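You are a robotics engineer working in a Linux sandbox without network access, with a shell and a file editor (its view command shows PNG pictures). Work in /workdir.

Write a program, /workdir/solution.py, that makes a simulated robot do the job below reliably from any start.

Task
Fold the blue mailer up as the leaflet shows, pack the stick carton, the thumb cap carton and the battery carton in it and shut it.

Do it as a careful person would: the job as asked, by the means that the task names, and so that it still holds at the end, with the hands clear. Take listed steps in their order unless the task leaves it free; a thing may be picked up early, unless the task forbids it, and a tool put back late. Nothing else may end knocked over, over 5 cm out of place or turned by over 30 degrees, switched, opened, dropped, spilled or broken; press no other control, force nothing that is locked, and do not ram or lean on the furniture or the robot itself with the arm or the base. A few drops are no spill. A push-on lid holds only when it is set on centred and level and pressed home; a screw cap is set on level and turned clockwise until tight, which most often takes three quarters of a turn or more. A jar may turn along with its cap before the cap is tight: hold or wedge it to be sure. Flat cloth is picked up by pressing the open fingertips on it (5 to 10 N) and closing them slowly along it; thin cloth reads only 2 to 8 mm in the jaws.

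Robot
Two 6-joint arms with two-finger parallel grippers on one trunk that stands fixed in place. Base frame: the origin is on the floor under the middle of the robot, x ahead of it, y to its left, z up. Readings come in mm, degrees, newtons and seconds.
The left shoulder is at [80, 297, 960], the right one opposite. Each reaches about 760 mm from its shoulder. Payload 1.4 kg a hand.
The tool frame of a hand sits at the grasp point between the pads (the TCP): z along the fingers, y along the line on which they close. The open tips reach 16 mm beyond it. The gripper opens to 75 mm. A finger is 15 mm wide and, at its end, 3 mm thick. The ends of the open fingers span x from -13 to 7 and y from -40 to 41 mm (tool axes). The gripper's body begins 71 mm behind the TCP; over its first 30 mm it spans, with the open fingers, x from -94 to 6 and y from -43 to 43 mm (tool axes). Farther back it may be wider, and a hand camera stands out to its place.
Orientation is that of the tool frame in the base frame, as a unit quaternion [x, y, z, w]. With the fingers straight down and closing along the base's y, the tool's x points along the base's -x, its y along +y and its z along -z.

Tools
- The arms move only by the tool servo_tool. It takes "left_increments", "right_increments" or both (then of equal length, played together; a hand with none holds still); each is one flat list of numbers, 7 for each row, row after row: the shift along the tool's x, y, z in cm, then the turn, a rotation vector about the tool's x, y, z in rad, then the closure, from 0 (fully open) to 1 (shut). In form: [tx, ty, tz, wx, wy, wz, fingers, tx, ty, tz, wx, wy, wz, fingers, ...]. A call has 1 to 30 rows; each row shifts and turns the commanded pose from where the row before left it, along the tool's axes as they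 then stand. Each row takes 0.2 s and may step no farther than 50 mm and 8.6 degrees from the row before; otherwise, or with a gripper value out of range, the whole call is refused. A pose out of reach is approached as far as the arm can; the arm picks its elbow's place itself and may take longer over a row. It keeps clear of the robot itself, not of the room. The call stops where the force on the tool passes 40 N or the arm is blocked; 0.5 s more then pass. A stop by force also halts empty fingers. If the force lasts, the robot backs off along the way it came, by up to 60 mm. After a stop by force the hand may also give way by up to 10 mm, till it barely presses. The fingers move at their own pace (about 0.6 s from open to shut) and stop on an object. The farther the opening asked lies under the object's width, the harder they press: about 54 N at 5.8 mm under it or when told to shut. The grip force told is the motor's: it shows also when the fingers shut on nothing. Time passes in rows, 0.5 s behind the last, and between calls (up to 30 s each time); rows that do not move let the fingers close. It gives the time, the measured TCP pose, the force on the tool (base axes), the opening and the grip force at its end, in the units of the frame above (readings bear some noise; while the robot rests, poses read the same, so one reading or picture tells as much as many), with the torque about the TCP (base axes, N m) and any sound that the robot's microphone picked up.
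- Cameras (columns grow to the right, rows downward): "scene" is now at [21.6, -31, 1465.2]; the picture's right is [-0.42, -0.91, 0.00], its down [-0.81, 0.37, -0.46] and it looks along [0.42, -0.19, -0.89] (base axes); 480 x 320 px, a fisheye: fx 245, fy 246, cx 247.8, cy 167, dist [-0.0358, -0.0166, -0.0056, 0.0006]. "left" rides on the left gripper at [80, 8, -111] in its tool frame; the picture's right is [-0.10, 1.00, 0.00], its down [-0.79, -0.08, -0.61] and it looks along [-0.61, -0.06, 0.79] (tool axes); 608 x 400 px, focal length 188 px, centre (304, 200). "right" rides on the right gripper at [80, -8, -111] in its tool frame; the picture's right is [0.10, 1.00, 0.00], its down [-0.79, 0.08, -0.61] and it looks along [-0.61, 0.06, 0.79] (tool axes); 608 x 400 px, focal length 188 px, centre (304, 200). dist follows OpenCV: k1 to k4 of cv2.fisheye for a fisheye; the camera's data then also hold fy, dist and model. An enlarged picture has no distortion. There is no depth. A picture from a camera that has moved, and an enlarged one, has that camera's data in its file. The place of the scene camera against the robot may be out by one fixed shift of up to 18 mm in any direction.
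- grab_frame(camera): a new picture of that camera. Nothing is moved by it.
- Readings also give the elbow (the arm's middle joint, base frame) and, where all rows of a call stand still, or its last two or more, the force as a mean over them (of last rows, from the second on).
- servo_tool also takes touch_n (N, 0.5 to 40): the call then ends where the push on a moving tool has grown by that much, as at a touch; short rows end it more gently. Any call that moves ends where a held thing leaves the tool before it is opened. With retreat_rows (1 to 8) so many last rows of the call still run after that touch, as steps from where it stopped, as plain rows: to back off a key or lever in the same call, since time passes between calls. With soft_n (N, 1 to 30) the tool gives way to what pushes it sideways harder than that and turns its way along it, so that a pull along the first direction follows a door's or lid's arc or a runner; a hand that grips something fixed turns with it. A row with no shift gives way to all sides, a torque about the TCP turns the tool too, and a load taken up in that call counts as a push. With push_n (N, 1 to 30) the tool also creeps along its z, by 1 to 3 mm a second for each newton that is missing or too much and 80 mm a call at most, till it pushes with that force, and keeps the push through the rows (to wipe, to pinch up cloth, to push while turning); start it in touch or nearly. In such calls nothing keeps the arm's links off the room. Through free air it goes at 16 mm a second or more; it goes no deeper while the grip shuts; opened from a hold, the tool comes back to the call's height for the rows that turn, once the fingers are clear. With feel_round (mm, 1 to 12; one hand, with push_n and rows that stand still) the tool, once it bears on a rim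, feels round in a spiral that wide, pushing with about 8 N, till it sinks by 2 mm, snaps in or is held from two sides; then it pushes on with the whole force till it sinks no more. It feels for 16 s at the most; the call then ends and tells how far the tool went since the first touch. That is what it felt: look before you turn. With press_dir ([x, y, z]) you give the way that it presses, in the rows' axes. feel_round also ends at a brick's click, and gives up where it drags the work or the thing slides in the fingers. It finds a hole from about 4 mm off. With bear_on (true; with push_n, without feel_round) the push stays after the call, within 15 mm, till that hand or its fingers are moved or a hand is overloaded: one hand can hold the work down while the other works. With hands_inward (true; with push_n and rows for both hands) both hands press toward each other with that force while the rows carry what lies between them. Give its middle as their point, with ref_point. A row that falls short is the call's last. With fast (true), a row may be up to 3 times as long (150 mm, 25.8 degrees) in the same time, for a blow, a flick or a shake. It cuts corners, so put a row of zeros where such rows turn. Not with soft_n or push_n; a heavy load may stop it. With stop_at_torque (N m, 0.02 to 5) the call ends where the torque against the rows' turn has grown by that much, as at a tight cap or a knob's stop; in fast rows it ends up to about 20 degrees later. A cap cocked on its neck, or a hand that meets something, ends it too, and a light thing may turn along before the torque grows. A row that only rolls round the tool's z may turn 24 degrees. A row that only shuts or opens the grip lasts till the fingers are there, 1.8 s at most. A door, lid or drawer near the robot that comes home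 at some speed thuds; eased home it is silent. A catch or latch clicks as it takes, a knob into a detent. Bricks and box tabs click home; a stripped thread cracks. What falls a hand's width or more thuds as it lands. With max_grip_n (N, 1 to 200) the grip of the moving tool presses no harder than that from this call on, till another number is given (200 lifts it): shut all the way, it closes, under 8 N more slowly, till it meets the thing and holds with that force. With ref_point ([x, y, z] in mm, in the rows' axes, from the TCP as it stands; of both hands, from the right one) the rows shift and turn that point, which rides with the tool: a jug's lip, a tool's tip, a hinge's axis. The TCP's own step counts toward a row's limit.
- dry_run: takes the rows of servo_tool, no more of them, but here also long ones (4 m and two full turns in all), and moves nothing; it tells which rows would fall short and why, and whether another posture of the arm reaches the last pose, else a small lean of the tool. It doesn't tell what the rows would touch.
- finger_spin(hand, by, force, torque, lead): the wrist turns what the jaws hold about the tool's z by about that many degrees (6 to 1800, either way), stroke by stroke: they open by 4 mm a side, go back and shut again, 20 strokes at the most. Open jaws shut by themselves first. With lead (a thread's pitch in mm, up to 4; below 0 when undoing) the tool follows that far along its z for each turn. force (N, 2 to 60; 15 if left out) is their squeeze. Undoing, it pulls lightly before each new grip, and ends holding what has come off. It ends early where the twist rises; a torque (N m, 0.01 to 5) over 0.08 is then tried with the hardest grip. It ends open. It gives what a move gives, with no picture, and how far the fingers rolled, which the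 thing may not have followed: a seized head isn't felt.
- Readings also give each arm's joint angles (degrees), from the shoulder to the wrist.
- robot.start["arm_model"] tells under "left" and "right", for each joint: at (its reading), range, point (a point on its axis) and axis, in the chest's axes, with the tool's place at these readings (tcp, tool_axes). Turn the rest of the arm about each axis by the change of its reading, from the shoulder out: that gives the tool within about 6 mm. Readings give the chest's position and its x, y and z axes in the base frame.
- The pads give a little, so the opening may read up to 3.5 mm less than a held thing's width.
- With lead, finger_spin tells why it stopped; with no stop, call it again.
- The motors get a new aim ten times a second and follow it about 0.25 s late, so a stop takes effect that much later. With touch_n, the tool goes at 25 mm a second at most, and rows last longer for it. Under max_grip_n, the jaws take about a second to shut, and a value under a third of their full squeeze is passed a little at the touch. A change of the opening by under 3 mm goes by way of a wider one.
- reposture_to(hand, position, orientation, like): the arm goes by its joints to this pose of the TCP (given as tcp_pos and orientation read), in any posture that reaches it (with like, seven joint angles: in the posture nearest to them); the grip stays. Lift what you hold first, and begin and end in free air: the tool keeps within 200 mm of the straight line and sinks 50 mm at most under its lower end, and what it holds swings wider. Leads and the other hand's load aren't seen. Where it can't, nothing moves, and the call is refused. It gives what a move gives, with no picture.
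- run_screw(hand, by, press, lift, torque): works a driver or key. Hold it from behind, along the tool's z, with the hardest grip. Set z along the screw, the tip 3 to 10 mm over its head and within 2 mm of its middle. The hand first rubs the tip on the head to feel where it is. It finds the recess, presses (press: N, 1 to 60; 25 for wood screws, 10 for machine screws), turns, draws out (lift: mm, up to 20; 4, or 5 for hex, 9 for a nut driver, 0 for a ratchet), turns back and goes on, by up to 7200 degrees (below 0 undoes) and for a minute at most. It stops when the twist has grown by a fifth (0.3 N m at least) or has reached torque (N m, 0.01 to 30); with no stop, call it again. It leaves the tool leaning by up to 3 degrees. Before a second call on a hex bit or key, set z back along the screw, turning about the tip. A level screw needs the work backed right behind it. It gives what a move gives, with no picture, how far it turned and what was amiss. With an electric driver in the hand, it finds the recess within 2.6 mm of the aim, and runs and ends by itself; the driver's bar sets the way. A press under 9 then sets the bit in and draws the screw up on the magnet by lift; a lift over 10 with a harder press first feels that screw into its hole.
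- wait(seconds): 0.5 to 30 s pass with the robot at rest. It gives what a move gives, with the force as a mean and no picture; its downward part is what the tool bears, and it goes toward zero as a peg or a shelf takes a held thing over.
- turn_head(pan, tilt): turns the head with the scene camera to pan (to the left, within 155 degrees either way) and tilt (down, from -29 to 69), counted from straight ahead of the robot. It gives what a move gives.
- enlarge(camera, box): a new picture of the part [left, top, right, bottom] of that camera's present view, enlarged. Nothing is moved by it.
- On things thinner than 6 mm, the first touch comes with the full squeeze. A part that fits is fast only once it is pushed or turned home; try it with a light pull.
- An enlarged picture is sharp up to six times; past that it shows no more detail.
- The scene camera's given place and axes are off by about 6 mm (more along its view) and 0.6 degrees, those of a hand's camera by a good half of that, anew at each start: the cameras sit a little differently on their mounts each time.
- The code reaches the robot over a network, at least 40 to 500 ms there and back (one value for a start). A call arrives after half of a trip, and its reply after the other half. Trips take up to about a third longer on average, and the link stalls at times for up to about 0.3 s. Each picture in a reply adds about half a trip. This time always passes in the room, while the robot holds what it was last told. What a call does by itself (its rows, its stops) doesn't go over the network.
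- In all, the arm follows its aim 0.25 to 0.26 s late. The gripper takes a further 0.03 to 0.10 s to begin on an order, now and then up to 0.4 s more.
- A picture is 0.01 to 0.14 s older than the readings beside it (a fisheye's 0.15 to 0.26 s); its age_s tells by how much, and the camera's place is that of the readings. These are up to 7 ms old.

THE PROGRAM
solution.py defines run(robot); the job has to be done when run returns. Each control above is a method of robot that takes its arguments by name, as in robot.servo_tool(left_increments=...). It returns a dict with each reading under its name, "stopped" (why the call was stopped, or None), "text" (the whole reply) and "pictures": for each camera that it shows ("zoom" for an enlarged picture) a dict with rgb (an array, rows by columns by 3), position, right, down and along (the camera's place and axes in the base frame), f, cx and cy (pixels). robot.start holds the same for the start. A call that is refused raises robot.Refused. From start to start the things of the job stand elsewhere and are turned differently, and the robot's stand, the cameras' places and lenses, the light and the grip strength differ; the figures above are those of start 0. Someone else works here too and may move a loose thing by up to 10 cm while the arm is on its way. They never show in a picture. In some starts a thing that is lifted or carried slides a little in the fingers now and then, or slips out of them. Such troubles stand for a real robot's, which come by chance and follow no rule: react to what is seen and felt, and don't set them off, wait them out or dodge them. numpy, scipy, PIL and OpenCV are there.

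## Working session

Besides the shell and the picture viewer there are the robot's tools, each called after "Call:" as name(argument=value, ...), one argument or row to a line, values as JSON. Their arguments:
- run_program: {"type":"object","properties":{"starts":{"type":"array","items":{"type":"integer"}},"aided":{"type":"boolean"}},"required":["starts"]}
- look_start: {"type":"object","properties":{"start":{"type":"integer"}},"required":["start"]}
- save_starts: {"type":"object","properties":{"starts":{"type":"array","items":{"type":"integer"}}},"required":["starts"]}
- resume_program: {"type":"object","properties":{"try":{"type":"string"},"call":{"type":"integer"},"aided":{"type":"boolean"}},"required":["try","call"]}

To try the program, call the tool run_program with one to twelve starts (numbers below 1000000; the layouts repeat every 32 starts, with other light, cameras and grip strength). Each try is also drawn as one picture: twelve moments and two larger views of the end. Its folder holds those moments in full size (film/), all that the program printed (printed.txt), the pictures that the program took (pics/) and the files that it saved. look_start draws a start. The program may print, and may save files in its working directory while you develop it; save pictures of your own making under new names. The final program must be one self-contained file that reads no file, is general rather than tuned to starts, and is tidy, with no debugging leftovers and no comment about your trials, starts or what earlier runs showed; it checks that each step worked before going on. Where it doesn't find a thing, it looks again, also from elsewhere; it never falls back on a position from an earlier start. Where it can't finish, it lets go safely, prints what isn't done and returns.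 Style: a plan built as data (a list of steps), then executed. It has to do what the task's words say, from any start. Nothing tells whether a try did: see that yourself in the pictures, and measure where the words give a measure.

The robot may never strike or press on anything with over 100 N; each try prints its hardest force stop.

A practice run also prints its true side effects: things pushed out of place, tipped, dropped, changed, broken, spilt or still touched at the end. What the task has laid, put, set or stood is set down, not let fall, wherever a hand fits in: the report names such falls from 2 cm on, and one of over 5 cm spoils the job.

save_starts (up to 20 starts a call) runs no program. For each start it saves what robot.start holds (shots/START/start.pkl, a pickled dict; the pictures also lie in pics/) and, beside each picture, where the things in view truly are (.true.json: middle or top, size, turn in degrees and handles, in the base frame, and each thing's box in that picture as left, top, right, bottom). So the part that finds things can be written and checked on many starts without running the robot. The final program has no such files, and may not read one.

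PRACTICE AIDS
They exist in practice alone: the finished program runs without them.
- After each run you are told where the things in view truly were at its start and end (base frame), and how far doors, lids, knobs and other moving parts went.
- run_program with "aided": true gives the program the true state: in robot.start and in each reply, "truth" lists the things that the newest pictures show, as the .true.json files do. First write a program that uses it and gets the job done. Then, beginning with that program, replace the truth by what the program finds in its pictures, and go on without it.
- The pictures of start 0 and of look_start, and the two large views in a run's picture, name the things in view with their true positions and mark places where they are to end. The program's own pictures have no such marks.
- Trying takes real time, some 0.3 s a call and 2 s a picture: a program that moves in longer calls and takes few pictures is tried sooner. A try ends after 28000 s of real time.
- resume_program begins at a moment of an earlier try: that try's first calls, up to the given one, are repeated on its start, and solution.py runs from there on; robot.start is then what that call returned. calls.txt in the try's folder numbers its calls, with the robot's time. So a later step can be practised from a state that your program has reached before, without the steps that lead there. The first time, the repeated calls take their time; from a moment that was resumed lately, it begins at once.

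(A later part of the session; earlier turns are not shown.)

```bash
cd /workdir && wc -l src/* && cat src/p6*
```

```text
  107 src/dbg.py
  153 src/p0_geom.py
  223 src/p1_arm.py
  380 src/p2_vision.py
   44 src/p3_calib.py
  214 src/p4_job.py
  343 src/p5_flat.py
  498 src/p6_fold.py
  113 src/p7_plan.py
 2075 total
# ------------------------------------------------------- folding the mailer

ON_BASE = Hold((62, 10, 3), turned(ALONG, y=43), 20, 60, touch=HEEL)
BEHIND_CREASE = Hold((58, 116, 3), turned(ALONG, y=30, x=1.5), 22, OPENING, touch=(7, 37.5, 16),
                     way=((0, 0, 90), (0, 0, 12)))
ON_SIDE = Hold((158, 0, 3), turned(ALONG, y=38), 22, 70, touch=(6, 0, 15))
ON_RIM = Hold((81, -22, 72.5), turned(ACROSS, x=22, y=24), 20, 0, touch=HEEL, way=((28, 0, 70), (10, 0, 25), (3, 0, 8)))
FRONT_TOP = Hold((40, -53, 71.5), turned(ALONG, y=28), 3, 40, BOARD, touch=(0, 1.5, -6), way=((0, 0, 90), (0, 0, 40)))
FRONT_END = Hold((54, -51.5, 51), turned(ALONG, y=40), 12, 40, BOARD, way=((90, -15, 110), (0, 0, 70), (0, 0, 35)))
FRONT_CORNER = Hold((52, -51.5, 60), turned(ALONG, y=53), 18, 36, BOARD, way=((110, 0, 60), (35, 0, 40), (10, 0, 22)))
BACK_EAR = Hold((85, 26.5, 39.5), turned(ACROSS, x=46), 15, 36, BOARD, way=((0, -60, 67),))
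SIDE_WALL = Hold((84.8, -3, 38), turned(ACROSS, x=37, y=2), 14, 40, 9.5,
                 way=((80, -40, 110), (0, -20, 70), (0, 0, 40)))

SHUTTING = {"back": (78, 94), "lid": (-10, 95), "tuck": (40, 110)}


def springs(angle):
    """The part (in radians) of a first bend by this angle that a crease springs back by."""
    return np.radians(min(angle, 0.44 * angle + 5.5))


def resistance(angle):
    """How hard a fresh crease resists a bend by this angle, in the measure of springs."""
    return np.interp(angle, (0, 10, 22, 90, 150), (0, 0.45, 0.72, 0.8, 1.25))


def lid_frame(lid, wall=90):
    return hinge((0, 51.5, 1.5), X, wall) @ hinge((0, 122.3, 1.5), X, lid)


def tuck_frame(lid, tuck, wall=90):
    return lid_frame(lid, wall) @ hinge((0, 221.9, 1.5), X, tuck)


def shift_mailer(job, hand, station, doubts=()):
    """Move the mailer over the table by the panel that the hand pinches."""
    for _ in range(3):
        if job.is_at(station, 10, 3):
            break
        way = [hand.holding(), hand.holding(0, 8 * Z)]
        hand.anchor, job.box = station @ job.box.inverse() @ hand.anchor, station
        hand.go(way + [hand.holding(0, 8 * Z).slowly(12), hand.holding(3).slowly()])
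        job.look(doubts)


def carry_mailer(job, hand, station, doubts=()):
    """Move the mailer, and hold it down there."""
    shift_mailer(job, hand, station, doubts)
    hand.bear_down()


def steady(job, hand, hold, doubts=(), station=work_station):
    """Free this hand, the other holding the mailer; bring the mailer back if it has strayed."""
    hand.relieve(hold, doubts)
    if not job.is_at(station(job), 13, 6):
        carry_mailer(job, hand.other, station(job), doubts)


def lift_front(job):
    """Span the front wall, one fingertip pressed on its crease and the other pad at its edge, and tip the hand."""
    hand = job.left

    def spanning(angle, opening=OPENING, force=0, up=0, width=69):
        return hand.aim((30, -52, BOARD + up), turned(ALONG, y=4, x=-angle), opening, (0, force / 10, -force),
                        (4, -width / 2, 16))

    job.right.park()
    hand.go(hand.reach([spanning(-4, up=up, width=OPENING) for up in (50, 14)])
            + [spanning(-4, force=2, width=OPENING).slowly(), spanning(-4, force=18, width=OPENING)], grip=FULL_GRIP)
    hand.go([spanning(-4, 59, 18)] * 5 + [spanning(angle, 59, 18) for angle in (*np.arange(-3.5, 4, 0.75), 5, 7, 9)]
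            + [spanning(angle, 59, 18) for angle in range(12, 37, 3)], grip=8)
    spanned = hand.arm.opening > 60.2
    hand.go([spanning(36, OPENING, 6)] * 3 + [spanning(34), spanning(25, up=30), spanning(10, up=90)], grip=FULL_GRIP)
    hand.park()
    if not spanned:
        raise Failed("the pad has slipped over the front wall's edge")
    job.angles["front"] = 13
    job.look()


def review_front(job):
    """See how far up the front wall stands; lift its edge anew if it lies low."""
    job.left.park()
    job.look({"front": (0, 110), "back": (0, 95)})
    if job.angles["front"] < 25:
        lift_front(job)


def raise_front(job):
    """Get a pad below the lifted edge of the front wall, push the wall upright, and pinch it."""
    hand, first = job.left, np.clip(job.angles["front"], 8, 88)

    def raising(angle, push=0, opening=OPENING, shift=STILL):
        along, up = vec(0, -cos(angle), sin(angle)), vec(0, sin(angle), cos(angle))
        depth = np.interp(angle, (45, 85), (min(20, 72 * sin(first) - 1), 22))
        R = turned(ALONG, y=np.interp(angle, (20, 60), (20, 28)), x=np.interp(angle, (30, 90), (16, 0)))
        force = -push * along + np.interp(angle, (0, 12, 40, 90), (0, 2, 3, 3.5)) * up * (push > 0)
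        return hand.aim(vec(40, -51.5, 1.5) + 70.8 * along - 1.5 * up + shift, R, opening, force,
                        (7 - 7 * depth / 22, max(opening, 3) / 2, 16 - depth))

    job.right.take(ON_BASE)
    hand.free()
    hand.begin(FRONT_TOP)
    hand.go(hand.reach([raising(first, shift=(0, -12, 40)), raising(first, shift=(0, -12, 10))])
            + [raising(first, shift=-12 * Y).slowly(), raising(first).slowly(), raising(first, 4), raising(first, 7)]
            + [raising(angle, np.interp(angle, (30, 50, 80), (7, 4, 0.1))) for angle in np.arange(first + 3, 90, 3)]
            + [raising(90, 0.1, opening) for opening in (OPENING, 55, 40, 30, 20, 10, 0, 0, 0)], grip=FULL_GRIP)
    hand.bear_down()
    job.angles["front"] = 88
    job.right.release()
    job.look()


def hold_front(job):
    """See that the left hand has the front wall upright by its top."""
    if job.left.hold is not FRONT_TOP:
        review_front(job)
        raise_front(job)


def fold_back(job):
    """Hold the back wall down and turn the base over it by the front wall; set the base down again."""
    hand, holder = job.left, job.right

    def tilted(tilt, pitch, force):
        top = vec(40, 51.5 - 103 * cos(tilt), 1.5 + 103 * sin(tilt)) + turn(X * pitch) @ vec(0, -1.5, 70)
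        return hand.aim(top, turned(FRONT_TOP.R, x=pitch), 0, force, FRONT_TOP.touch)

    def bending(tilt, onto_crease=0):
        bend = springs(tilt) + np.radians(np.interp(tilt, (0, 50, 90, 150), (-42, 8, 25, 45)))
        push = 0.5 + 2.72 * bend + np.interp(tilt, (130, 155), (0, 4))
        return tilted(tilt, np.interp(tilt, (80, 135), (0, -3)),
                      turn(-X * tilt) @ vec(0, onto_crease, push))

    hold_front(job)
    carry_mailer(job, hand, tilt_station(job))
    holder.take(BEHIND_CREASE)
    hand.go([bending(tilt) for tilt in range(5, 121, 5)] + [bending(120, 8)] * 2)
    way = [holder.holding(0, shift) for shift in (STILL, STILL, 8 * Z, (50, 45, 28), (180, 55, 128), (290, -60, 178))]
    holder.hold = holder.anchor = None
    holder.go(way)
    hand.go([bending(tilt, 7) for tilt in range(125, 146, 5)])
    job.body.wait(30)
    hand.go([tilted(tilt, np.interp(tilt, (0, 20, 60, 100, 140), (10, 28, 42, 40, 0)),
                    -Z * np.interp(tilt, (40, 70, 100, 140), (4, 3, 2, 6))) for tilt in range(140, -1, -5)]
            + [hand.holding(6)])
    job.angles["back"] = 65
    job.look({"back": (0, 95)})


def overfold_front(job):
    """Bend the front wall far inward, so that it stays upright; pinch it again by its end."""
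    hand = job.left

    def pushing(angle, force=0, opening=30, gap=0):
        up, out = vec(0, -cos(angle), sin(angle)), vec(0, -sin(angle), -cos(angle))
        drag = np.interp(angle, (90, 110, 140), (1, 2, 0)) * (force > 3)
        return hand.aim(vec(30, -51.5, 1.5) + 53 * up + (1.5 + gap) * out, FRONT_TOP.R, opening,
                        -force * out - drag * up, (5, opening / 2, 16))

    def effort(angle):
        return 5.3 * min(springs(angle), np.radians(angle - 48)) + np.interp(angle, (125, 155), (0, 9))

    hold_front(job)
    carry_mailer(job, hand, front_station(job), {"back": (40, 95)})
    job.right.take(ON_SIDE)
    hand.begin(FRONT_END)
    hand.go([pushing(90, 2, 0)] * 2 + [pushing(90, 3, opening) for opening in (15, 30, 30)]
            + [pushing(angle, effort(angle)) for angle in range(95, 156, 5)])
    job.body.wait(15)
    hand.go([pushing(angle, (angle - 90) / 10) for angle in range(150, 89, -10)] + [pushing(90, gap=13)]
            + [hand.holding(opening=30).slowly(12)] + [hand.holding(opening=width) for width in (20, 10, 0, 0, 0)])
    hand.bear_down()
    job.right.release()
    job.angles.update({"right front ear": -20, "left front ear": -20})
    carry_mailer(job, hand, work_station(job), {"back": (40, 95), "right front ear": (-40, 10),
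                                                "left front ear": (-40, 10)})


def fold_ear(job, hand, wall):
    """Push an ear far inward with the shut fingers while the other hand holds the front wall."""
    end, name = (1 if wall == "back" else -1), f"{hand.name} {wall} ear"

    def pushing(angle, force=0, gap=0, shift=STILL):
        along, out = vec(cos(angle), -end * sin(angle), 0), vec(sin(angle), end * cos(angle), 0)
        if wall == "back":
            R = turned(ACROSS, y=52, z=np.interp(angle, (-30, 60, 150), (0, -8, -35)))
            gap += np.interp(angle, (0, 90, 150), (8, 3, 7))
        else:
            R = turned(ALONG, y=45, z=np.interp(angle, (0, 90, 150), (-32, -15, 8)))
            gap += np.interp(angle, (0, 90, 150), (6, 6, 8))
        slope = turn(X * end * (job.angles[wall] - 90))
        height, down = np.interp(angle, (20, 90), (15, 20)), np.interp(angle, (50, 90), (0.3, 0))
        return hand.aim(vec(85, 51.5 * end, 1.5) + slope @ (height * Z + 37 * along + gap * out) + shift, R, 0,
                        -force * (out + down * Z))

    steady(job, hand, FRONT_END, {"back": (40, 95)})
    first, last = int(min(job.angles[name], 0)) - 5, 153 if wall == "back" else 145
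    hand.go(hand.reach([pushing(first, gap=14, shift=(50, 0, 35)), pushing(first, gap=14), pushing(first)])
            + [pushing(angle, 0.5 + 3.2 * resistance(angle - first)) for angle in range(first + 4, last + 1, 4)])
    job.body.wait(4)
    hand.go([pushing(angle, (angle - 90) / 20) for angle in range(last - 5, 89, -10)]
            + [pushing(85, gap=15), pushing(85, gap=15, shift=(50, 0, 70))])
    job.angles[name] = 85
    job.look({name: (-30, 120), "back": (40, 95)})


def raise_back(job, hand):
    """Pinch a back ear and pull the back wall upright by it."""
    def by_ear(wall, opening=0, force=0, back=0):
        slope = hinge((0, 51.5, 1.5), X, wall - 90)
        R = slope.R @ BACK_EAR.R
        return hand.aim(slope(BACK_EAR.point) - back * R[:, 2], R, opening, -force * Z)

    steady(job, hand, FRONT_END, {"back": (40, 95)})
    first = job.angles["back"]
    hand.begin(BACK_EAR)
    hand.go(hand.reach([by_ear(first, 36, back=70), by_ear(first, 36, back=40)]) + [by_ear(first, 36).slowly(10)]
            + [by_ear(first, opening) for opening in (25, 12, 0, 0, 0)], grip=FULL_GRIP)
    hand.go([by_ear(wall, force=(wall - first) / 4) for wall in np.linspace(first, 90, 6)])
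    hand.bear_down()
    hand.other.release()
    job.angles.update({"back": 88, f"{hand.name} back ear": 90})
    job.look({"back": (50, 100), "front": (60, 100)})


def side_axes(pitch):
    return turned(ACROSS, x=np.interp(pitch, (50, 55), (37, 28)), y=pitch)


def under_side(hand, angle, opening=0, force=1.5, out=0, up=0):
    """A fingertip under the side flap, which is raised by this angle."""
    radius = np.interp(angle, (20, 70, 97), (116, 110, 103))
    return hand.aim((88.2 + radius * cos(angle) + out, -3, 1.5 + radius * sin(angle) + up),
                    side_axes(np.interp(angle, (35, 70), (55, 50))), opening,
                    force * vec(-sin(angle), 0, cos(angle)), (0, opening / 2, 16))


def way_under_side(hand, angle):
    """From above to under the side flap, at the height that belongs to this angle."""
    return [under_side(hand, angle, 0, 0, out, up).slowly(step)
            for out, up, step in ((72, 60, 30), (64, 12, 12), (57, 0, 4), (0, 0, 9))]


def by_outside(hand, angle, back=0, force=0):
    """The outer pad of the open fingers on the outer wall, which is raised by this angle."""
    R, out = side_axes(55), vec(sin(angle), 0, -cos(angle))
    point = vec(88.2 + 50 * cos(angle), -4, 1.5 + 50 * sin(angle)) + 1.5 * out
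    return hand.aim(point - back * R[:, 2], R, OPENING, -force * out, (0, -OPENING / 2, 16))


def astride(hand, pitch, width, height, force=(-3, 0, -2), opening=None):
    """The fingers astride the side wall, this far apart, the outer pad on its outside."""
    return hand.aim((89.7, -4, height), side_axes(pitch), width if opening is None else opening, force,
                    (0, -width / 2, 16))


def loosen_side(job, hand, hold):
    """While the other hand lifts the mailer, get under the side flap; bend it up so that it stays off the table."""
    holder, wall = hand.other, f"{hand.name} wall"
    steady(job, hand, hold)
    above, low, *under = way_under_side(hand, 6.5)
    job.body.move({holder.name: [holder.holding(), holder.holding(0, 30 * Z, y=8).slowly(8)],
                   hand.name: hand.reach([above])})
    hand.go([low, *under])
    holder.go([holder.holding(0, 5 * Z).slowly(8), holder.holding().slowly(), holder.holding(hold.force)])
    job.angles[wall] = 12
    job.look({wall: (0, 25)})
    hand.go([under_side(hand, angle) for angle in range(12, 61, 6)], step=12)
    hand.go([under_side(hand, angle, 0, 0) for angle in range(50, 9, -10)] + [low, above])
    job.angles[wall] = 25
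    job.look({wall: (0, 50)})


def roll_side(job, hand, hold):
    """Raise the outer wall and roll the inner wall down over the ears."""
    if hold is BACK_EAR:
        if hand.other.hold is not hold:
            raise_back(job, hand.other)
        hand.relieve(hold)
    else:
        steady(job, hand, hold)
    if hand.name in job.curled:
        first = np.clip(job.angles[f"{hand.name} wall"] - 14, 20, 70)
        hand.go(hand.reach([by_outside(hand, first, 70), by_outside(hand, first).slowly(10)]))
        raising = [by_outside(hand, angle, force=2) for angle in np.arange(first, 91, 6)]
    else:
        hand.go(hand.reach(way_under_side(hand, 8)))
        raising = ([under_side(hand, angle) for angle in range(12, 73, 6)]
                   + [under_side(hand, *pose) for pose in ((78, 30), (84, 60), (97, 60))])
    hand.go(raising + [astride(hand, *pose) for pose in ((50, 60, 52), (40, 58, 42), (25, 49, 38), (10, 38, 28),
                                                         (3, 34, 22), (0, 34, 12, (-1, 0, -3)))], step=12)
    lock_side(job, hand)


def lock_side(job, hand):
    """Squeeze the double wall, draw the inner wall down and press on the top till the tab clicks into its slot."""
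    def on_top(height, force=0, y=-10):
        return hand.aim((84, y, height), turned(ALONG, y=20, x=18), 0, -force * Z, (3, 0, 16))

    hand.go([astride(hand, 0, width, 20, -X) for width in (26, 18)] + [astride(hand, 0, 11, 20, STILL, 0)] * 5, grip=26)
    clicks = job.body.clicks
    if hand.pinches(SIDE_WALL.thickness):
        job.curled.add(hand.name)
    for slack in (13, 18, 15):
        if job.body.clicks > clicks or not hand.pinches(SIDE_WALL.thickness):
            break
        hand.go([astride(hand, 0, 10, height, STILL, opening) for height, opening in ((18, 0), (18, slack), (20, slack))])
        hand.go([astride(hand, 0, 10, 24, STILL, opening) for opening in (slack, 0, 0, 0, 0, 0)]
                + [astride(hand, 0, 10, height, -force * Z, 0)
                   for height, force in ((22, 4), (19, 8), (16, 11), (13, 14), (11, 15), (10, 15), (10, 15))], grip=6)
        for grip in (11, 17, 25):
            if job.body.clicks == clicks:
                hand.go([hand.arm.aim] * 3, grip=grip)
    hand.go([astride(hand, 0, 10, 13, STILL, opening) for opening in (0, 25, 25, 25, 25)]
            + [astride(hand, 0, 10, 100, STILL, 25).shifted(job.box.R @ Y * -25)], grip=FULL_GRIP)
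    hand.go([on_top(100, y=-25), on_top(86), on_top(75, 2).slowly()] + [on_top(75, 25)] * 3
            + [on_top(75), on_top(110)])
    job.angles.update({f"{hand.name} {panel}": 90 for panel in ("wall", "top", "inner", "front ear", "back ear")})
    job.look({f"{hand.name} wall": (30, 95)})


def open_wide(job):
    """Bend the lid back to make room for the hand."""
    hand = job.right

    def pushing(lid, force=0, gap=0):
        frame = lid_frame(lid)
        return hand.aim(frame((55, 187, BOARD + gap)), turned(ALONG, y=35, x=45 + lid / 5), 0, -force * frame.R[:, 2],
                        (3, 0, 16))

    for _ in range(2):
        steady(job, hand, SIDE_WALL, LEANING)
        hand.go(hand.reach([pushing(0, gap=25), pushing(0, gap=5)])
                + [pushing(-lid, 3 * resistance(lid)) for lid in range(0, 53, 4)], step=12)
        job.body.wait(2)
        hand.go([pushing(lid) for lid in (-40, -25, -10)] + [pushing(0, gap=25)])
        hand.park()
        job.angles.update({"back": 84, "lid": -20})
        job.look(LEANING)
        if job.angles["lid"] < -10:
            break


def stand_for_packing(job):
    """Stand the box where the cartons can be put in."""
    if job.left.hold is not SIDE_WALL:
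        job.left.take(FRONT_CORNER)
    shift_mailer(job, job.left, packing_station(job), LEANING)
    job.left.park()
    job.look(LEANING)


def fold_tuck(job):
    """Pinch the tuck flap and bend it far over, the lid leaning back."""
    hand = job.right

    def by_tuck(lid, tuck, opening=0, back=0, force=0):
        wall, slant = np.interp(lid, (0, 14), (job.angles["back"], 90)), np.interp(tuck, (0, 100), (46, 80))
        frame = tuck_frame(lid, tuck, wall)
        R = lid_frame(max(0, lid + tuck + wall - 90)).R @ tool_axes((-cos(slant), -sin(slant), 0), X)
        return hand.aim(frame((38, 254.9, 1.5)) - back * R[:, 2], R, opening, force * vec(0, cos(lid), sin(lid)))

    def bending(tuck):
        lid = np.interp(tuck, (0, 40, 112), (first, min(first, -8), -35))
        return by_tuck(lid, tuck, force=2.4 * springs(tuck) + 2.8 * springs(-lid))

    job.left.take(FRONT_CORNER)
    carry_mailer(job, job.left, closing_station(job), LEANING)
    first = max(job.angles["lid"], -25)
    hand.go(hand.reach([by_tuck(first, 0, 40, 55).shifted(job.box.R @ X * 20), by_tuck(first, 0, 40, 45)])
            + [by_tuck(first, 0, 40).slowly(10)] + [by_tuck(first, 0, opening) for opening in (25, 12, 0, 0, 0)],
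            grip=FULL_GRIP)
    if not hand.pinches():
        raise Failed("the fingers have not got the tuck flap")
    hand.go([bending(tuck) for tuck in (*range(5, 111, 5), 112, 112)])
    hand.go([by_tuck(*angles) for angles in np.linspace((-35, 112), (14, 57), 12)]
            + [by_tuck(4, 57, opening) for opening in (0, 30, 30, 30)] + [by_tuck(4, 57, 30, 50)])
    hand.park()
    job.angles.update({"lid": 2, "tuck": 57})
    job.look({**LEANING, "tuck": (0, 100)})


def fold_wing(job, hand):
    """Push a wing of the lid round with one pad and squeeze it against the lid."""
    def pushing(angle, force=0, gap=0, shift=STILL):
        along, out = vec(cos(angle), -sin(angle), 0), vec(sin(angle), cos(angle), 0)
        gap += np.interp(angle, (0, 30, 90, 120), (9, 4, 1.5, 1.5))
        point = vec(76.7, 51.5, 103) + np.interp(angle, (90, 150), (38, 34)) * along + gap * out + shift
        opening = np.interp(angle, (20, 80), (10, 56))
        if angle > 80:
            opening = min(opening, np.interp(angle, (90, 115), (90, 53.5)) - point[1])
        R = turned(ALONG, y=64, z=np.interp(angle, (0, 110), (-8, -3)))
        return hand.aim(point, R, opening, -force * out, (0, opening / 2, 16))

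    def effort(angle):
        return 0.5 + 3.75 * resistance(angle) * np.interp(angle, (100, 135), (1, 0.4))

    steady(job, hand, FRONT_CORNER, LEANING, closing_station)
    hand.go(hand.reach([pushing(0, gap=18, shift=(50, 0, 70)), pushing(0, gap=18, shift=40 * X), pushing(0, gap=18)])
            + [pushing(angle, effort(angle) * (angle > 0)) for angle in range(0, 91, 5)], grip=FULL_GRIP)
    hand.go([pushing(angle, effort(angle)) for angle in range(95, 161, 5)], step=12)
    job.body.wait(6)
    hand.go([pushing(angle) for angle in range(150, 89, -10)] + [pushing(88, gap=25), pushing(88, gap=70)])
    name = f"{hand.name} wing"
    job.angles[name] = 92
    job.look({**LEANING, name: (0, 120)})


def lid_slope(job):
    """How far the lid has come over from the upright."""
    return job.angles["back"] + job.angles["lid"] - 90


def look_from_side(job):
    """See with the right hand's camera, level with the top of the lid, how the lid and its flap stand."""
    hand = job.right
    hand.free()
    beside = hand.aim((130, 0, 108 + 85 * cos(np.clip(lid_slope(job), 25, 90))), turned(ALONG, y=62), OPENING)
    hand.go(hand.reach([beside.shifted(job.box.R @ vec(25, 0, 25)), beside, beside]), grip=FULL_GRIP)
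    view = job.body.picture("right")
    card, fingertips = view.card(), int(view.project(hand.arm.tool(TIP))[1]) - 12
    card[:fingertips] = view.blueness()[:fingertips]
    job.look(SHUTTING, [(view, card)])


def tip_lid(job):
    """Push the lid half over with the shut fingers, so that it stays leaning forward."""
    hand = job.right

    def pushing(lid, force=0, gap=0, shift=STILL):
        frame = lid_frame(lid, np.interp(lid, (0, 20), (85, 90)))
        return hand.aim(frame((20, 197, -gap)) + shift, turned(ALONG, y=35, x=np.interp(lid, (0, 40), (0, 10))), 0,
                        force * frame.R[:, 2], (5, 3, 16))

    job.left.take(ON_RIM)
    hand.free()
    job.look(LEANING)
    hand.go(hand.reach([pushing(0, gap=24, shift=shift) for shift in ((130, 0, 40), (40, 0, 35), STILL)])
            + [pushing(lid, 2.6 * resistance(lid)) for lid in (*range(0, 59, 4), 58)], step=16)
    hand.go([pushing(lid) for lid in (50, 40, 30)] + [pushing(24, gap=16), pushing(24, gap=20, shift=(110, 0, 50))])
    job.angles.update({"back": 88, "lid": 28})
    look_from_side(job)


def on_lid(hand, lid, opening=OPENING, pitch=0, force=0, up=0):
    """The rear fingertip on the lid, the line of the two fingertips sloping by pitch."""
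    frame = lid_frame(lid)
    return hand.aim(frame((20, 190.9, -up)), spanning_axes(pitch), opening, force * frame.R[:, 2], (7, -opening / 2, 16))


def spanning_axes(pitch):
    return turned(ALONG, y=np.interp(pitch, (-50, -20, 10), (65, 54, 36)), x=pitch,
                  z=np.interp(pitch, (-50, -10), (-15, 0)))


def tuck_in(job):
    """Span lid and tuck flap, and bring them over with the flap squeezed in, till it is inside the front wall."""
    hand = job.right

    def spanning(lid, tuck, opening=None, up=0):
        front, rear = tuck_frame(lid, tuck)((20, 264.9, 0)), lid_frame(lid)((20, 190.9, 0))
        pitch = heading((rear - front)[1:])
        force = np.clip((tuck - rest) / 45, 0, 1) * lid_frame(lid).R @ vec(0, -3.8, 1.2 * springs(lid))
        return hand.aim((front + rear) / 2 + up * turn(X * pitch) @ Z, spanning_axes(pitch),
                        opening or np.linalg.norm(rear - front), force, HEEL)

    lid, rest = lid_slope(job), job.angles["tuck"]
    hand.go(hand.reach([spanning(lid, rest, OPENING, up).shifted(job.box.R @ X * aside)
                        for up, aside in ((16, 100), (16, 50), (10, 0))])
            + [spanning(lid, rest, OPENING).slowly(8), spanning(lid, rest), spanning(lid, rest + 6)], grip=FULL_GRIP)
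    hand.go([spanning(*angles) for angles in np.linspace((lid, rest + 8), (34, 100), 9)]
            + [spanning(36, angle) for angle in (104, 108, 112, 116, 120, 120, 120)], step=12)
    hand.go([spanning(angle, 120) for angle in range(39, 61, 3)], step=12)
    hand.go([on_lid(hand, lid, opening, pitch, 3)
             for lid, opening, pitch in ((61, 38, 16), (62, 37, 6), (64, 38, -4), (66, 42, -10), (68, 60, -10),
                                         (70, OPENING, -6))], step=12)


def shut_lid(job):
    """Tuck the flap in unless it is in already, and press the lid down till it stays."""
    hand = job.right
    job.left.take(ON_RIM)
    first = lid_slope(job)
    if first < 68:
        tuck_in(job)
    else:
        hand.go(hand.reach([on_lid(hand, min(first, 86), pitch=-6, up=up) for up in (70, 15)]), grip=FULL_GRIP)
    hand.go([on_lid(hand, lid, pitch=-6, force=5).slowly(6) for lid in range(int(max(first, 70)), 91, 4)]
            + [on_lid(hand, 90, pitch=-6, force=14)] * 3)
    job.body.wait(30)
    hand.go([on_lid(hand, 90, pitch=-6), on_lid(hand, 90, pitch=-6, up=15).slowly(), on_lid(hand, 90, pitch=-6, up=100)])
    job.angles.update({"back": 90, "lid": 86, "tuck": 90})
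    job.left.park()
    look_from_side(job)
```

```bash
cd /workdir && cat src/p2*
```

```text
# ------------------------------------------------------ the mailer's shape

BOARD = 3.0
MIRROR = np.diag([-1.0, 1, 1])
SIDES = {"right": 1, "left": -1}


def hinge(point, axis, angle):
    return Frame(point, turn(axis * angle)) @ Frame(-vec(point))


class Panel:
    """One piece of the blank between creases. The mailer's axes: x to the right, y toward the lid, z up."""

    def __init__(self, parent, outline):
        """The outline runs from one end of the crease round to the other, with the card on its left."""
        self.parent, self.outline = parent, np.array(outline, np.float32)
        self.pivot = vec(outline[0], BOARD / 2)
        self.axis = unit(vec(outline[-1], BOARD / 2) - self.pivot) * -1
        self.low = self.outline.min(0) - 2
        self.mask = np.zeros(np.int32(self.outline.max(0) - self.low + 4)[::-1], np.uint8)
        cv2.fillPoly(self.mask, [np.int32(np.round(self.outline - self.low))], 1)

    def covers(self, points):
        cells = np.clip(np.round(points[..., :2] - self.low), 0, np.array(self.mask.shape[::-1]) - 1).astype(int)
        return self.mask[cells[..., 1], cells[..., 0]] > 0

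    def find_cut_edges(self, others):
        """Points along the edges that join no other panel, each with its outward direction and its length."""
        found = []
        for a, b in zip(self.outline, np.roll(self.outline, -1, 0)):
            length = np.linalg.norm(b - a)
            count, out = int(np.ceil(length / 4)), vec((b - a)[1], (a - b)[0], 0) / length
            for point in (vec(a + (b - a) * (i + 0.5) / count, BOARD / 2) for i in range(count)):
                if not any(other.covers(point + 0.9 * out) for other in others):
                    found.append(vec(point, out * length / count))
        self.edge, self.out = np.split(np.reshape(found, (-1, 6)), 2, axis=1)


def mailer_panels():
    def mirrored(half):
        return [(-x, y) for x, y in half[::-1]]

    ear = [(85, 54.5), (128, 54.5), (132, 58), (132, 104), (107, 118.5), (85, 120)]
    front = [(0.1, -111.5), (7.4, -114.6), (10.5, -122.3), (85, -122.3), (85, -51.5)]
    tuck = [(72, 221.9)] + [(50 + 22 * cos(a), 263.7 + 22 * sin(a)) for a in np.linspace(0, 90, 5)]
    shapes = {"base": (None, [(88.2, -51.5), (88.2, 51.5), (-88.2, 51.5), (-88.2, -51.5)]),
              "front": ("base", mirrored(front) + front),
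              "back": ("base", [(85, 51.5), (85, 122.3), (-85, 122.3), (-85, 51.5)]),
              "lid": ("back", [(76.7, 122.3), (76.7, 221.9), (-76.7, 221.9), (-76.7, 122.3)]),
              "tuck": ("lid", tuck + mirrored(tuck))}
    sided = {"front ear": ("front", [(x, -y) for x, y in ear[::-1]]), "back ear": ("back", ear),
             "wall": ("base", [(88.2, -53), (159.3, -53), (159.3, 53), (88.2, 53)]),
             "top": ("wall", [(159.3, -48.5), (166.1, -48.3), (166.1, 48.3), (159.3, 48.5)]),
             "inner": ("top", [(166.1, -48.3), (235, -45.5), (235, 45.5), (166.1, 48.3)]),
             "wing": ("lid", [(76.7, 124.5), (88, 125.5), (100, 130), (112, 137.5), (125, 149.5), (138.5, 166),
                              (138.5, 192.5), (76.7, 214)])}
    for hand, side in SIDES.items():
        for name, (parent, outline) in sided.items():
            shapes[f"{hand} {name}"] = (f"{hand} {parent}" if parent in sided else parent,
                                        outline if side > 0 else mirrored(outline))
    panels = {name: Panel(*shape) for name, shape in shapes.items()}
    for panel in panels.values():
        panel.find_cut_edges([other for other in panels.values() if other is not panel])
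    return panels


PANELS = mailer_panels()


def panel_frames(box, angles):
    """Where each panel lies, as a placement of the flat blank."""
    frames = {}
    for name, panel in PANELS.items():
        frames[name] = frames[panel.parent] @ hinge(panel.pivot, panel.axis, angles[name]) if panel.parent else box
    return frames


# ------------------------------------------------------------------ vision

CARD_COLOUR = vec(60, 87, 118)


class View:
    """A picture with its camera, its colours balanced so that the mailer's card has its usual blue."""

    def __init__(self, data, error, gain):
        self.f, self.scale = data["f"], vec(data["f"], data.get("fy", data["f"]))
        self.centre = vec(data["cx"], data["cy"])
        self.dist = data["dist"] if data.get("model") == "fisheye" else None
        axes = Rotation.from_matrix(np.column_stack([data["right"], data["down"], data["along"]])).as_matrix()
        self.frame = error @ Frame(data["position"], axes)
        self.rgb = cv2.GaussianBlur(data["rgb"].astype(np.float32), (0, 0), 0.7)
        self.balance(gain)

    def balance(self, gain):
        self.rgb *= gain
        self.blue = self.contrast(2, 0)

    def contrast(self, first, second):
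        a, b = self.rgb[..., first], self.rgb[..., second]
        return (a - b) / (a + b + 25)

    def project(self, points):
        c = (np.asarray(points, float) - self.frame.p) @ self.frame.R
        if self.dist is None:
            gain = 1 / np.maximum(c[..., 2:], 1e-3)
        else:
            r = np.linalg.norm(c[..., :2], axis=-1, keepdims=True) + 1e-9
            angle = np.arctan2(r, c[..., 2:])
            gain = angle * np.polyval([*self.dist[::-1], 1], angle ** 2) / r
        return self.centre + self.scale * gain * c[..., :2]

    def sample(self, image, points):
        pixels = np.atleast_3d(self.project(points).T).T
        grid = (np.clip(pixels, -1e4, 1e4) - 0.5).astype(np.float32)
        return cv2.remap(image, grid[..., 0], grid[..., 1], cv2.INTER_LINEAR).reshape(points.shape[:-1] + image.shape[2:])

    def fill(self, canvas, points):
        cv2.fillPoly(canvas, [np.int32((np.clip(self.project(points), -1e4, 1e4) - 0.5) * 16)], 1, shift=4)

    def card_gain(self):
        """The colour gains that would give the blue card in this picture its usual colour."""
        card = self.rgb[self.blue > 0.15]
        return CARD_COLOUR / np.median(card, 0) if len(card) > 300 else np.ones(3)

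    def robot(self):
        """The wide grey patches of the picture."""
        grey = np.uint8((self.blue > -0.2) & (self.blue < 0.11) & (self.contrast(1, 0) < 0.11))
        return cv2.dilate(cv2.morphologyEx(grey, cv2.MORPH_OPEN, np.ones((7, 7))), np.ones((5, 5))) > 0

    def wood(self):
        return (self.blue < -0.2) & (self.contrast(0, 1) < 0.21) & (self.contrast(0, 1) > 0) & (self.rgb[..., 0] > 80)

    def carton(self, colour):
        if colour == "orange":
            return self.contrast(0, 1) > 0.23
        if colour == "green":
            return (self.contrast(1, 0) > 0.1) & (self.contrast(1, 2) > 0.06)
        return (np.abs(self.blue) < 0.15) & (self.rgb.min(2) > 120)

    def blueness(self):
        """From 1 on blue card to -1 off it."""
        return np.clip(np.minimum(self.blue - 0.13, 2 * self.contrast(2, 1) - 0.05) / 0.1, -1, 1)

    def same_as(self, earlier):
        """The patches that look as they did in an earlier picture from the same place."""
        pixels = np.moveaxis(np.indices(self.blue.shape)[::-1], 0, -1) + 0.5
        rays = np.dstack([(pixels - self.centre) / self.scale, np.ones(self.blue.shape)])
        before = earlier.sample(earlier.rgb, earlier.frame.p + rays @ self.frame.R.T)
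        now, before = (cv2.GaussianBlur(image, (0, 0), 1.5) for image in (self.rgb, before))
        alike = np.abs(now - before).max(2) < 6 + 0.12 * before.max(2)
        return cv2.morphologyEx(np.uint8(alike), cv2.MORPH_OPEN, np.ones((5, 5))) > 0

    def card(self, backdrop=None):
        """The blueness, but 0 where the robot or a carton may hide the mailer, and never card on the backdrop."""
        cartons = cv2.erode(np.uint8(self.carton("orange") | self.carton("green")), np.ones((3, 3)))
        blueness = self.blueness()
        card = blueness * ~(self.robot() | (cv2.dilate(cartons, np.ones((11, 11))) > 0) & (blueness < 0))
        if backdrop:
            card = np.where(self.same_as(backdrop), -1.0 * (card <= 0), card)
        return card.astype(np.float32)

    def as_backdrop(self, blank):
        """This picture with the flat blank and all that is nearer than its middle blacked out."""
        hidden = draw_mailer(self, panel_frames(blank, dict.fromkeys(PANELS, 0)), self.blue.shape)[0]
        hidden[int(self.project(blank.p)[1]):] = 1
        self.rgb[cv2.dilate(hidden, np.ones((9, 9))) > 0] = 0
        return self


def climb(score, start, steps, rounds=4):
    """The best values near start, found by steps (one for each value, or rows of them) halved from round to round."""
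    best, top, steps = vec(start), score(vec(start)), np.diag(steps) if np.ndim(steps) == 1 else np.array(steps)
    for _ in range(rounds):
        for _ in range(8):
            before = top
            for step in steps:
                for trial in (best + step, best - step):
                    value = score(trial)
                    if value > top:
                        best, top = trial, value
                        break
            if top == before:
                break
        steps = steps / 2
    return best, top


def draw_mailer(view, frames, shape):
    """The blue faces that the camera sees, as a mask; and the cut edges that it sees, with their areas in pixels."""
    canvas, points, areas, owners = np.zeros(shape, np.float32), [], [], []
    eyes = {name: frame.inverse()(view.frame.p) for name, frame in frames.items()}
    for name, panel in PANELS.items():
        height = np.full((len(panel.outline), 1), BOARD * (eyes[name][2] > 0))
        view.fill(canvas, frames[name](np.hstack([panel.outline, height])))
        sight = eyes[name] - panel.edge
        points.append(frames[name](panel.edge))
        areas.append(BOARD * view.f ** 2 * (sight * panel.out).sum(1) / np.linalg.norm(sight, axis=1) ** 3)
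        owners += [name] * len(sight)
    points, areas, owners = np.vstack(points), np.concatenate(areas), np.array(owners)
    points, areas, owners = points[areas > 0], areas[areas > 0], owners[areas > 0]
    for name, panel in PANELS.items():
        local = frames[name].inverse()(points)
        share = (BOARD / 2 - local[:, 2]) / (eyes[name][2] - local[:, 2] + 1e-9)
        crossing = local + share[:, None] * (eyes[name] - local)
        areas = areas * ~((share > 0.002) & (share < 1) & panel.covers(crossing) & (owners != name))
    return canvas, points, areas


def mailer_match(view, card, box, angles):
    """How many more blue pixels than others the mailer's faces cover, were it so placed and folded."""
    canvas, points, areas = draw_mailer(view, panel_frames(box, angles), card.shape)
    return float(np.vdot(canvas, card) - areas @ (view.sample(canvas, points) * view.sample(card, points)))


def fit_mailer(sights, box, angles, doubts):
    """Fit the mailer's place and the angles named in doubts (each with its range) to views and their card."""
    names = list(doubts)
    expected = vec(0, 0, 0, [angles[name] for name in names])

    def state(values):
        return box @ level_frame(*values[:2], 0, values[2]), {**angles, **dict(zip(names, values[3:]))}

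    def score(values):
        match = sum(mailer_match(view, card, *state(values)) for view, card in sights)
        return match - 0.5 * np.abs(values - expected).sum()

    def scan(best):
        for i, name in enumerate(names):
            best = max([best] + [vec(best[:3 + i], angle, best[4 + i:]) for angle in np.arange(*doubts[name], 3)],
                       key=score)
        return best

    def refine(best, size):
        simplex = np.vstack([best, best + size * np.diag(vec(1, 1, 0.3, [1.5] * len(names)))])
        return minimize(lambda values: -score(values), best, method="Nelder-Mead",
                        options={"initial_simplex": simplex, "xatol": 0.3, "fatol": 5, "maxfev": 130}).x

    moved = scan(climb(score, expected, vec(8, 8, 3, [8] * len(names)), 2)[0])
    best = max(refine(moved, 4), refine(scan(expected), 4), key=score)
    return state(refine(scan(best), 1.5))


def find_edges(view, points, normals, reach):
    """For each model point: its pixel, the outward direction, how far off blue meets wood, and if it does."""
    pixels = view.project(points)
    along = view.project(points + 0.5 * np.cross(Z, normals)) - pixels
    out = along[:, ::-1] * (1, -1) / (np.linalg.norm(along, axis=1, keepdims=True) + 1e-9)
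    out *= np.sign(((view.project(points + 0.5 * normals) - pixels) * out).sum(1, keepdims=True))
    steps = np.arange(-reach - 3, reach + 3.01, 0.5)
    grid = (np.clip(pixels[:, None] + out[:, None] * steps[:, None], -1e4, 1e4) - 0.5).astype(np.float32)
    blue = cv2.remap(view.blue, grid[..., 0], grid[..., 1], cv2.INTER_LINEAR)
    drop = (blue[:, 4:-8] - blue[:, 8:-4]) * (blue[:, :-12] > 0.12) * (blue[:, 12:] < -0.05)
    drop *= 1 - 0.5 * (steps[6:-6] / reach) ** 2
    best = np.clip(drop.argmax(1), 1, drop.shape[1] - 2)
    before, peak, after = (drop[np.arange(len(best)), best + i] for i in (-1, 0, 1))
    fine = 0.25 * (before - after) / np.minimum(before - 2 * peak + after, -1e-3) * (before > 0) * (after > 0)
    ahead = (points - view.frame.p) @ view.frame.R[:, 2] > 20
    return pixels, out, steps[6:-6][best] + np.clip(fine, -0.5, 0.5), (peak > 0.1) & ahead


def fit_flat(view, blank, reaches=(45, 45, 30, 20, 12, 8, 5, 4, 3, 3)):
    """Lay the flat blank's outline on a picture: its frame, the fit's information and the edge points met."""
    points = np.vstack([panel.edge for panel in PANELS.values()])
    normals = np.vstack([panel.out for panel in PANELS.values()])
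    normals /= np.linalg.norm(normals, axis=1, keepdims=True)
    free = ~np.any([panel.covers(points + 4 * normals) for panel in PANELS.values()], axis=0)
    points, normals = points[free] + Z * BOARD / 2, normals[free]
    for reach in reaches:
        placed = blank(points)
        pixels, out, miss, found = find_edges(view, placed, normals @ blank.R.T, reach)
        if found.sum() < 20:
            return blank, np.zeros((6, 6)), 0
        moves = [axis for axis in np.eye(3)] + [np.cross(axis, placed - blank.p) / 100 for axis in np.eye(3)]
        J = np.column_stack([((view.project(placed + 0.1 * m) - pixels) * out).sum(1) * 10 for m in moves])
        change = np.zeros(6)
        for _ in range(6):
            weight = found / (1 + ((miss - J @ change) / max(0.5, reach / 6)) ** 2)
            information = (J.T * weight) @ J
            change = np.linalg.solve(information + np.eye(6) * 0.003 * reach, (J.T * weight) @ miss)
        blank = Frame(blank.p + change[:3], turn(np.degrees(change[3:] / 100)) @ blank.R)
    return blank, information, int((found & (np.abs(miss - J @ change) < 1)).sum())


class Table:
    """The table top as a map seen from above, in square cells."""

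    CELL, CORNER, SHAPE = 4, vec(100, -500), (225, 300)

    def __init__(self, height):
        self.height = height
        cells = np.moveaxis(np.indices(self.SHAPE), 0, -1)
        self.points = np.dstack([self.CORNER + self.CELL * cells, np.full(self.SHAPE, height)])
        self.top, self.front, self.right = None, None, None

    def seen(self, view, mask, above=0):
        return view.sample(mask.astype(np.float32), self.points + above * Z)

    def fill(self, canvas, points):
        cv2.fillPoly(canvas, [np.int32((points[:, :2] - self.CORNER)[:, ::-1] / self.CELL * 16)], 1, shift=4)

    def sample(self, canvas, points):
        cells = np.clip(np.round((points[:, :2] - self.CORNER) / self.CELL), 0, np.array(self.SHAPE) - 1).astype(int)
        return canvas[cells[:, 0], cells[:, 1]]

    def under_blank(self, blanks):
        canvas = np.zeros(self.SHAPE, np.uint8)
        for blank in blanks:
            for panel in PANELS.values():
                self.fill(canvas, blank(np.pad(panel.outline, ((0, 0), (0, 1)))))
        return canvas

    def find_blank(self, view):
        """Roughly where the flat blank lies, or None."""
        weights, pad = self.seen(view, view.card()), 80
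        middle = self.points[pad, pad]
        padded, found = np.pad(weights, pad), []
        for yaw in range(-180, 180, 4):
            shape = self.under_blank([level_frame(*middle, yaw)])[:2 * pad + 1, :2 * pad + 1].astype(np.float32)
            _, best, _, (column, row) = cv2.minMaxLoc(cv2.matchTemplate(padded, shape, cv2.TM_CCORR))
            found.append((best / shape.sum(), yaw, row, column))
        share, yaw, row, column = max(found)
        return level_frame(*self.points[row, column], yaw) if share > 0.5 else None

    def measure(self, view):
        """Find the free table top and its front and right edges."""
        wood = cv2.morphologyEx(np.uint8(self.seen(view, view.wood()) > 0.5), cv2.MORPH_OPEN, np.ones((3, 3)))
        _, labels, stats, _ = cv2.connectedComponentsWithStats(wood)
        rows, columns = np.nonzero(wood * (stats[labels, cv2.CC_STAT_AREA] > 600))
        if len(rows) < 2000:
            raise Failed("the table is not in sight")
        self.front = self.points[np.argmax(np.bincount(rows) > 20), 0, 0]
        self.right = self.points[0, np.argmax(np.bincount(columns) > 20), 1]
        self.top = np.zeros(self.SHAPE, np.uint8)
        for column in set(columns):
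            self.top[rows.min():rows[columns == column].max() + 1, column] = 1

    def find_carton(self, view, carton):
        """Roughly where a carton lies: a spot of its colour with table or mailer round it; or None."""
        def mean(image, width):
            return cv2.blur(image, (width // self.CELL,) * 2)

        colour = self.seen(view, view.carton(carton.colour), carton.size[2])
        ground = self.seen(view, view.wood() | (view.blue > 0.15))
        score = (mean(colour, 36) - 2 * mean(colour, 108)) * (mean(ground, 108) > 0.25) * self.top
        _, best, _, (column, row) = cv2.minMaxLoc(score)
        return self.points[row, column] if best > 0.15 else None


class Carton:
    """One of the cartons to be packed; its frame has x along its length and lies under its middle."""

    def __init__(self, name, colour, size):
        self.name, self.colour, self.size, self.frame = name, colour, vec(size), None

    def corners(self, frame):
        return frame(self.size * [(x, y, z) for x in (-0.5, 0.5) for y in (-0.5, 0.5) for z in (0, 1)])

    def outline(self, grown):
        return (self.size / 2 + vec(grown, 0)) * [(-1, -1, 0), (1, -1, 0), (1, 1, 0), (-1, 1, 0)]

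    def footprint(self, grown):
        return (self.size / 2 + vec(grown, 0)) * [(x, y, 0) for x in (-1, -0.5, 0, 0.5, 1) for y in (-1, 0, 1)]

    def fit(self, view, near):
        """Find the carton in a picture, about a point under it; its frame, or None if it is not there."""
        own = cv2.morphologyEx(np.uint8(view.carton(self.colour)), cv2.MORPH_CLOSE, np.ones((7, 7))) > 0
        weights = np.where(own, 1, -1.0 * (view.wood() | (view.blue > 0.15))).astype(np.float32)

        def mask(values):
            canvas = np.zeros(own.shape, np.float32)
            pixels = (view.project(self.corners(level_frame(*values[:2], near[2], values[2]))) - 0.5) * 16
            return cv2.fillConvexPoly(canvas, cv2.convexHull(np.int32(np.clip(pixels, -1e5, 1e5))), 1, shift=4)

        best, top = max((climb(lambda values: np.vdot(mask(values), weights), (*near[:2], yaw), (10, 10, 12), 5)
                         for yaw in (0, 45, 90, 135)), key=lambda found: found[1])
        return level_frame(*best[:2], near[2], best[2]) if top > 0.45 * mask(best).sum() > 0 else None
```

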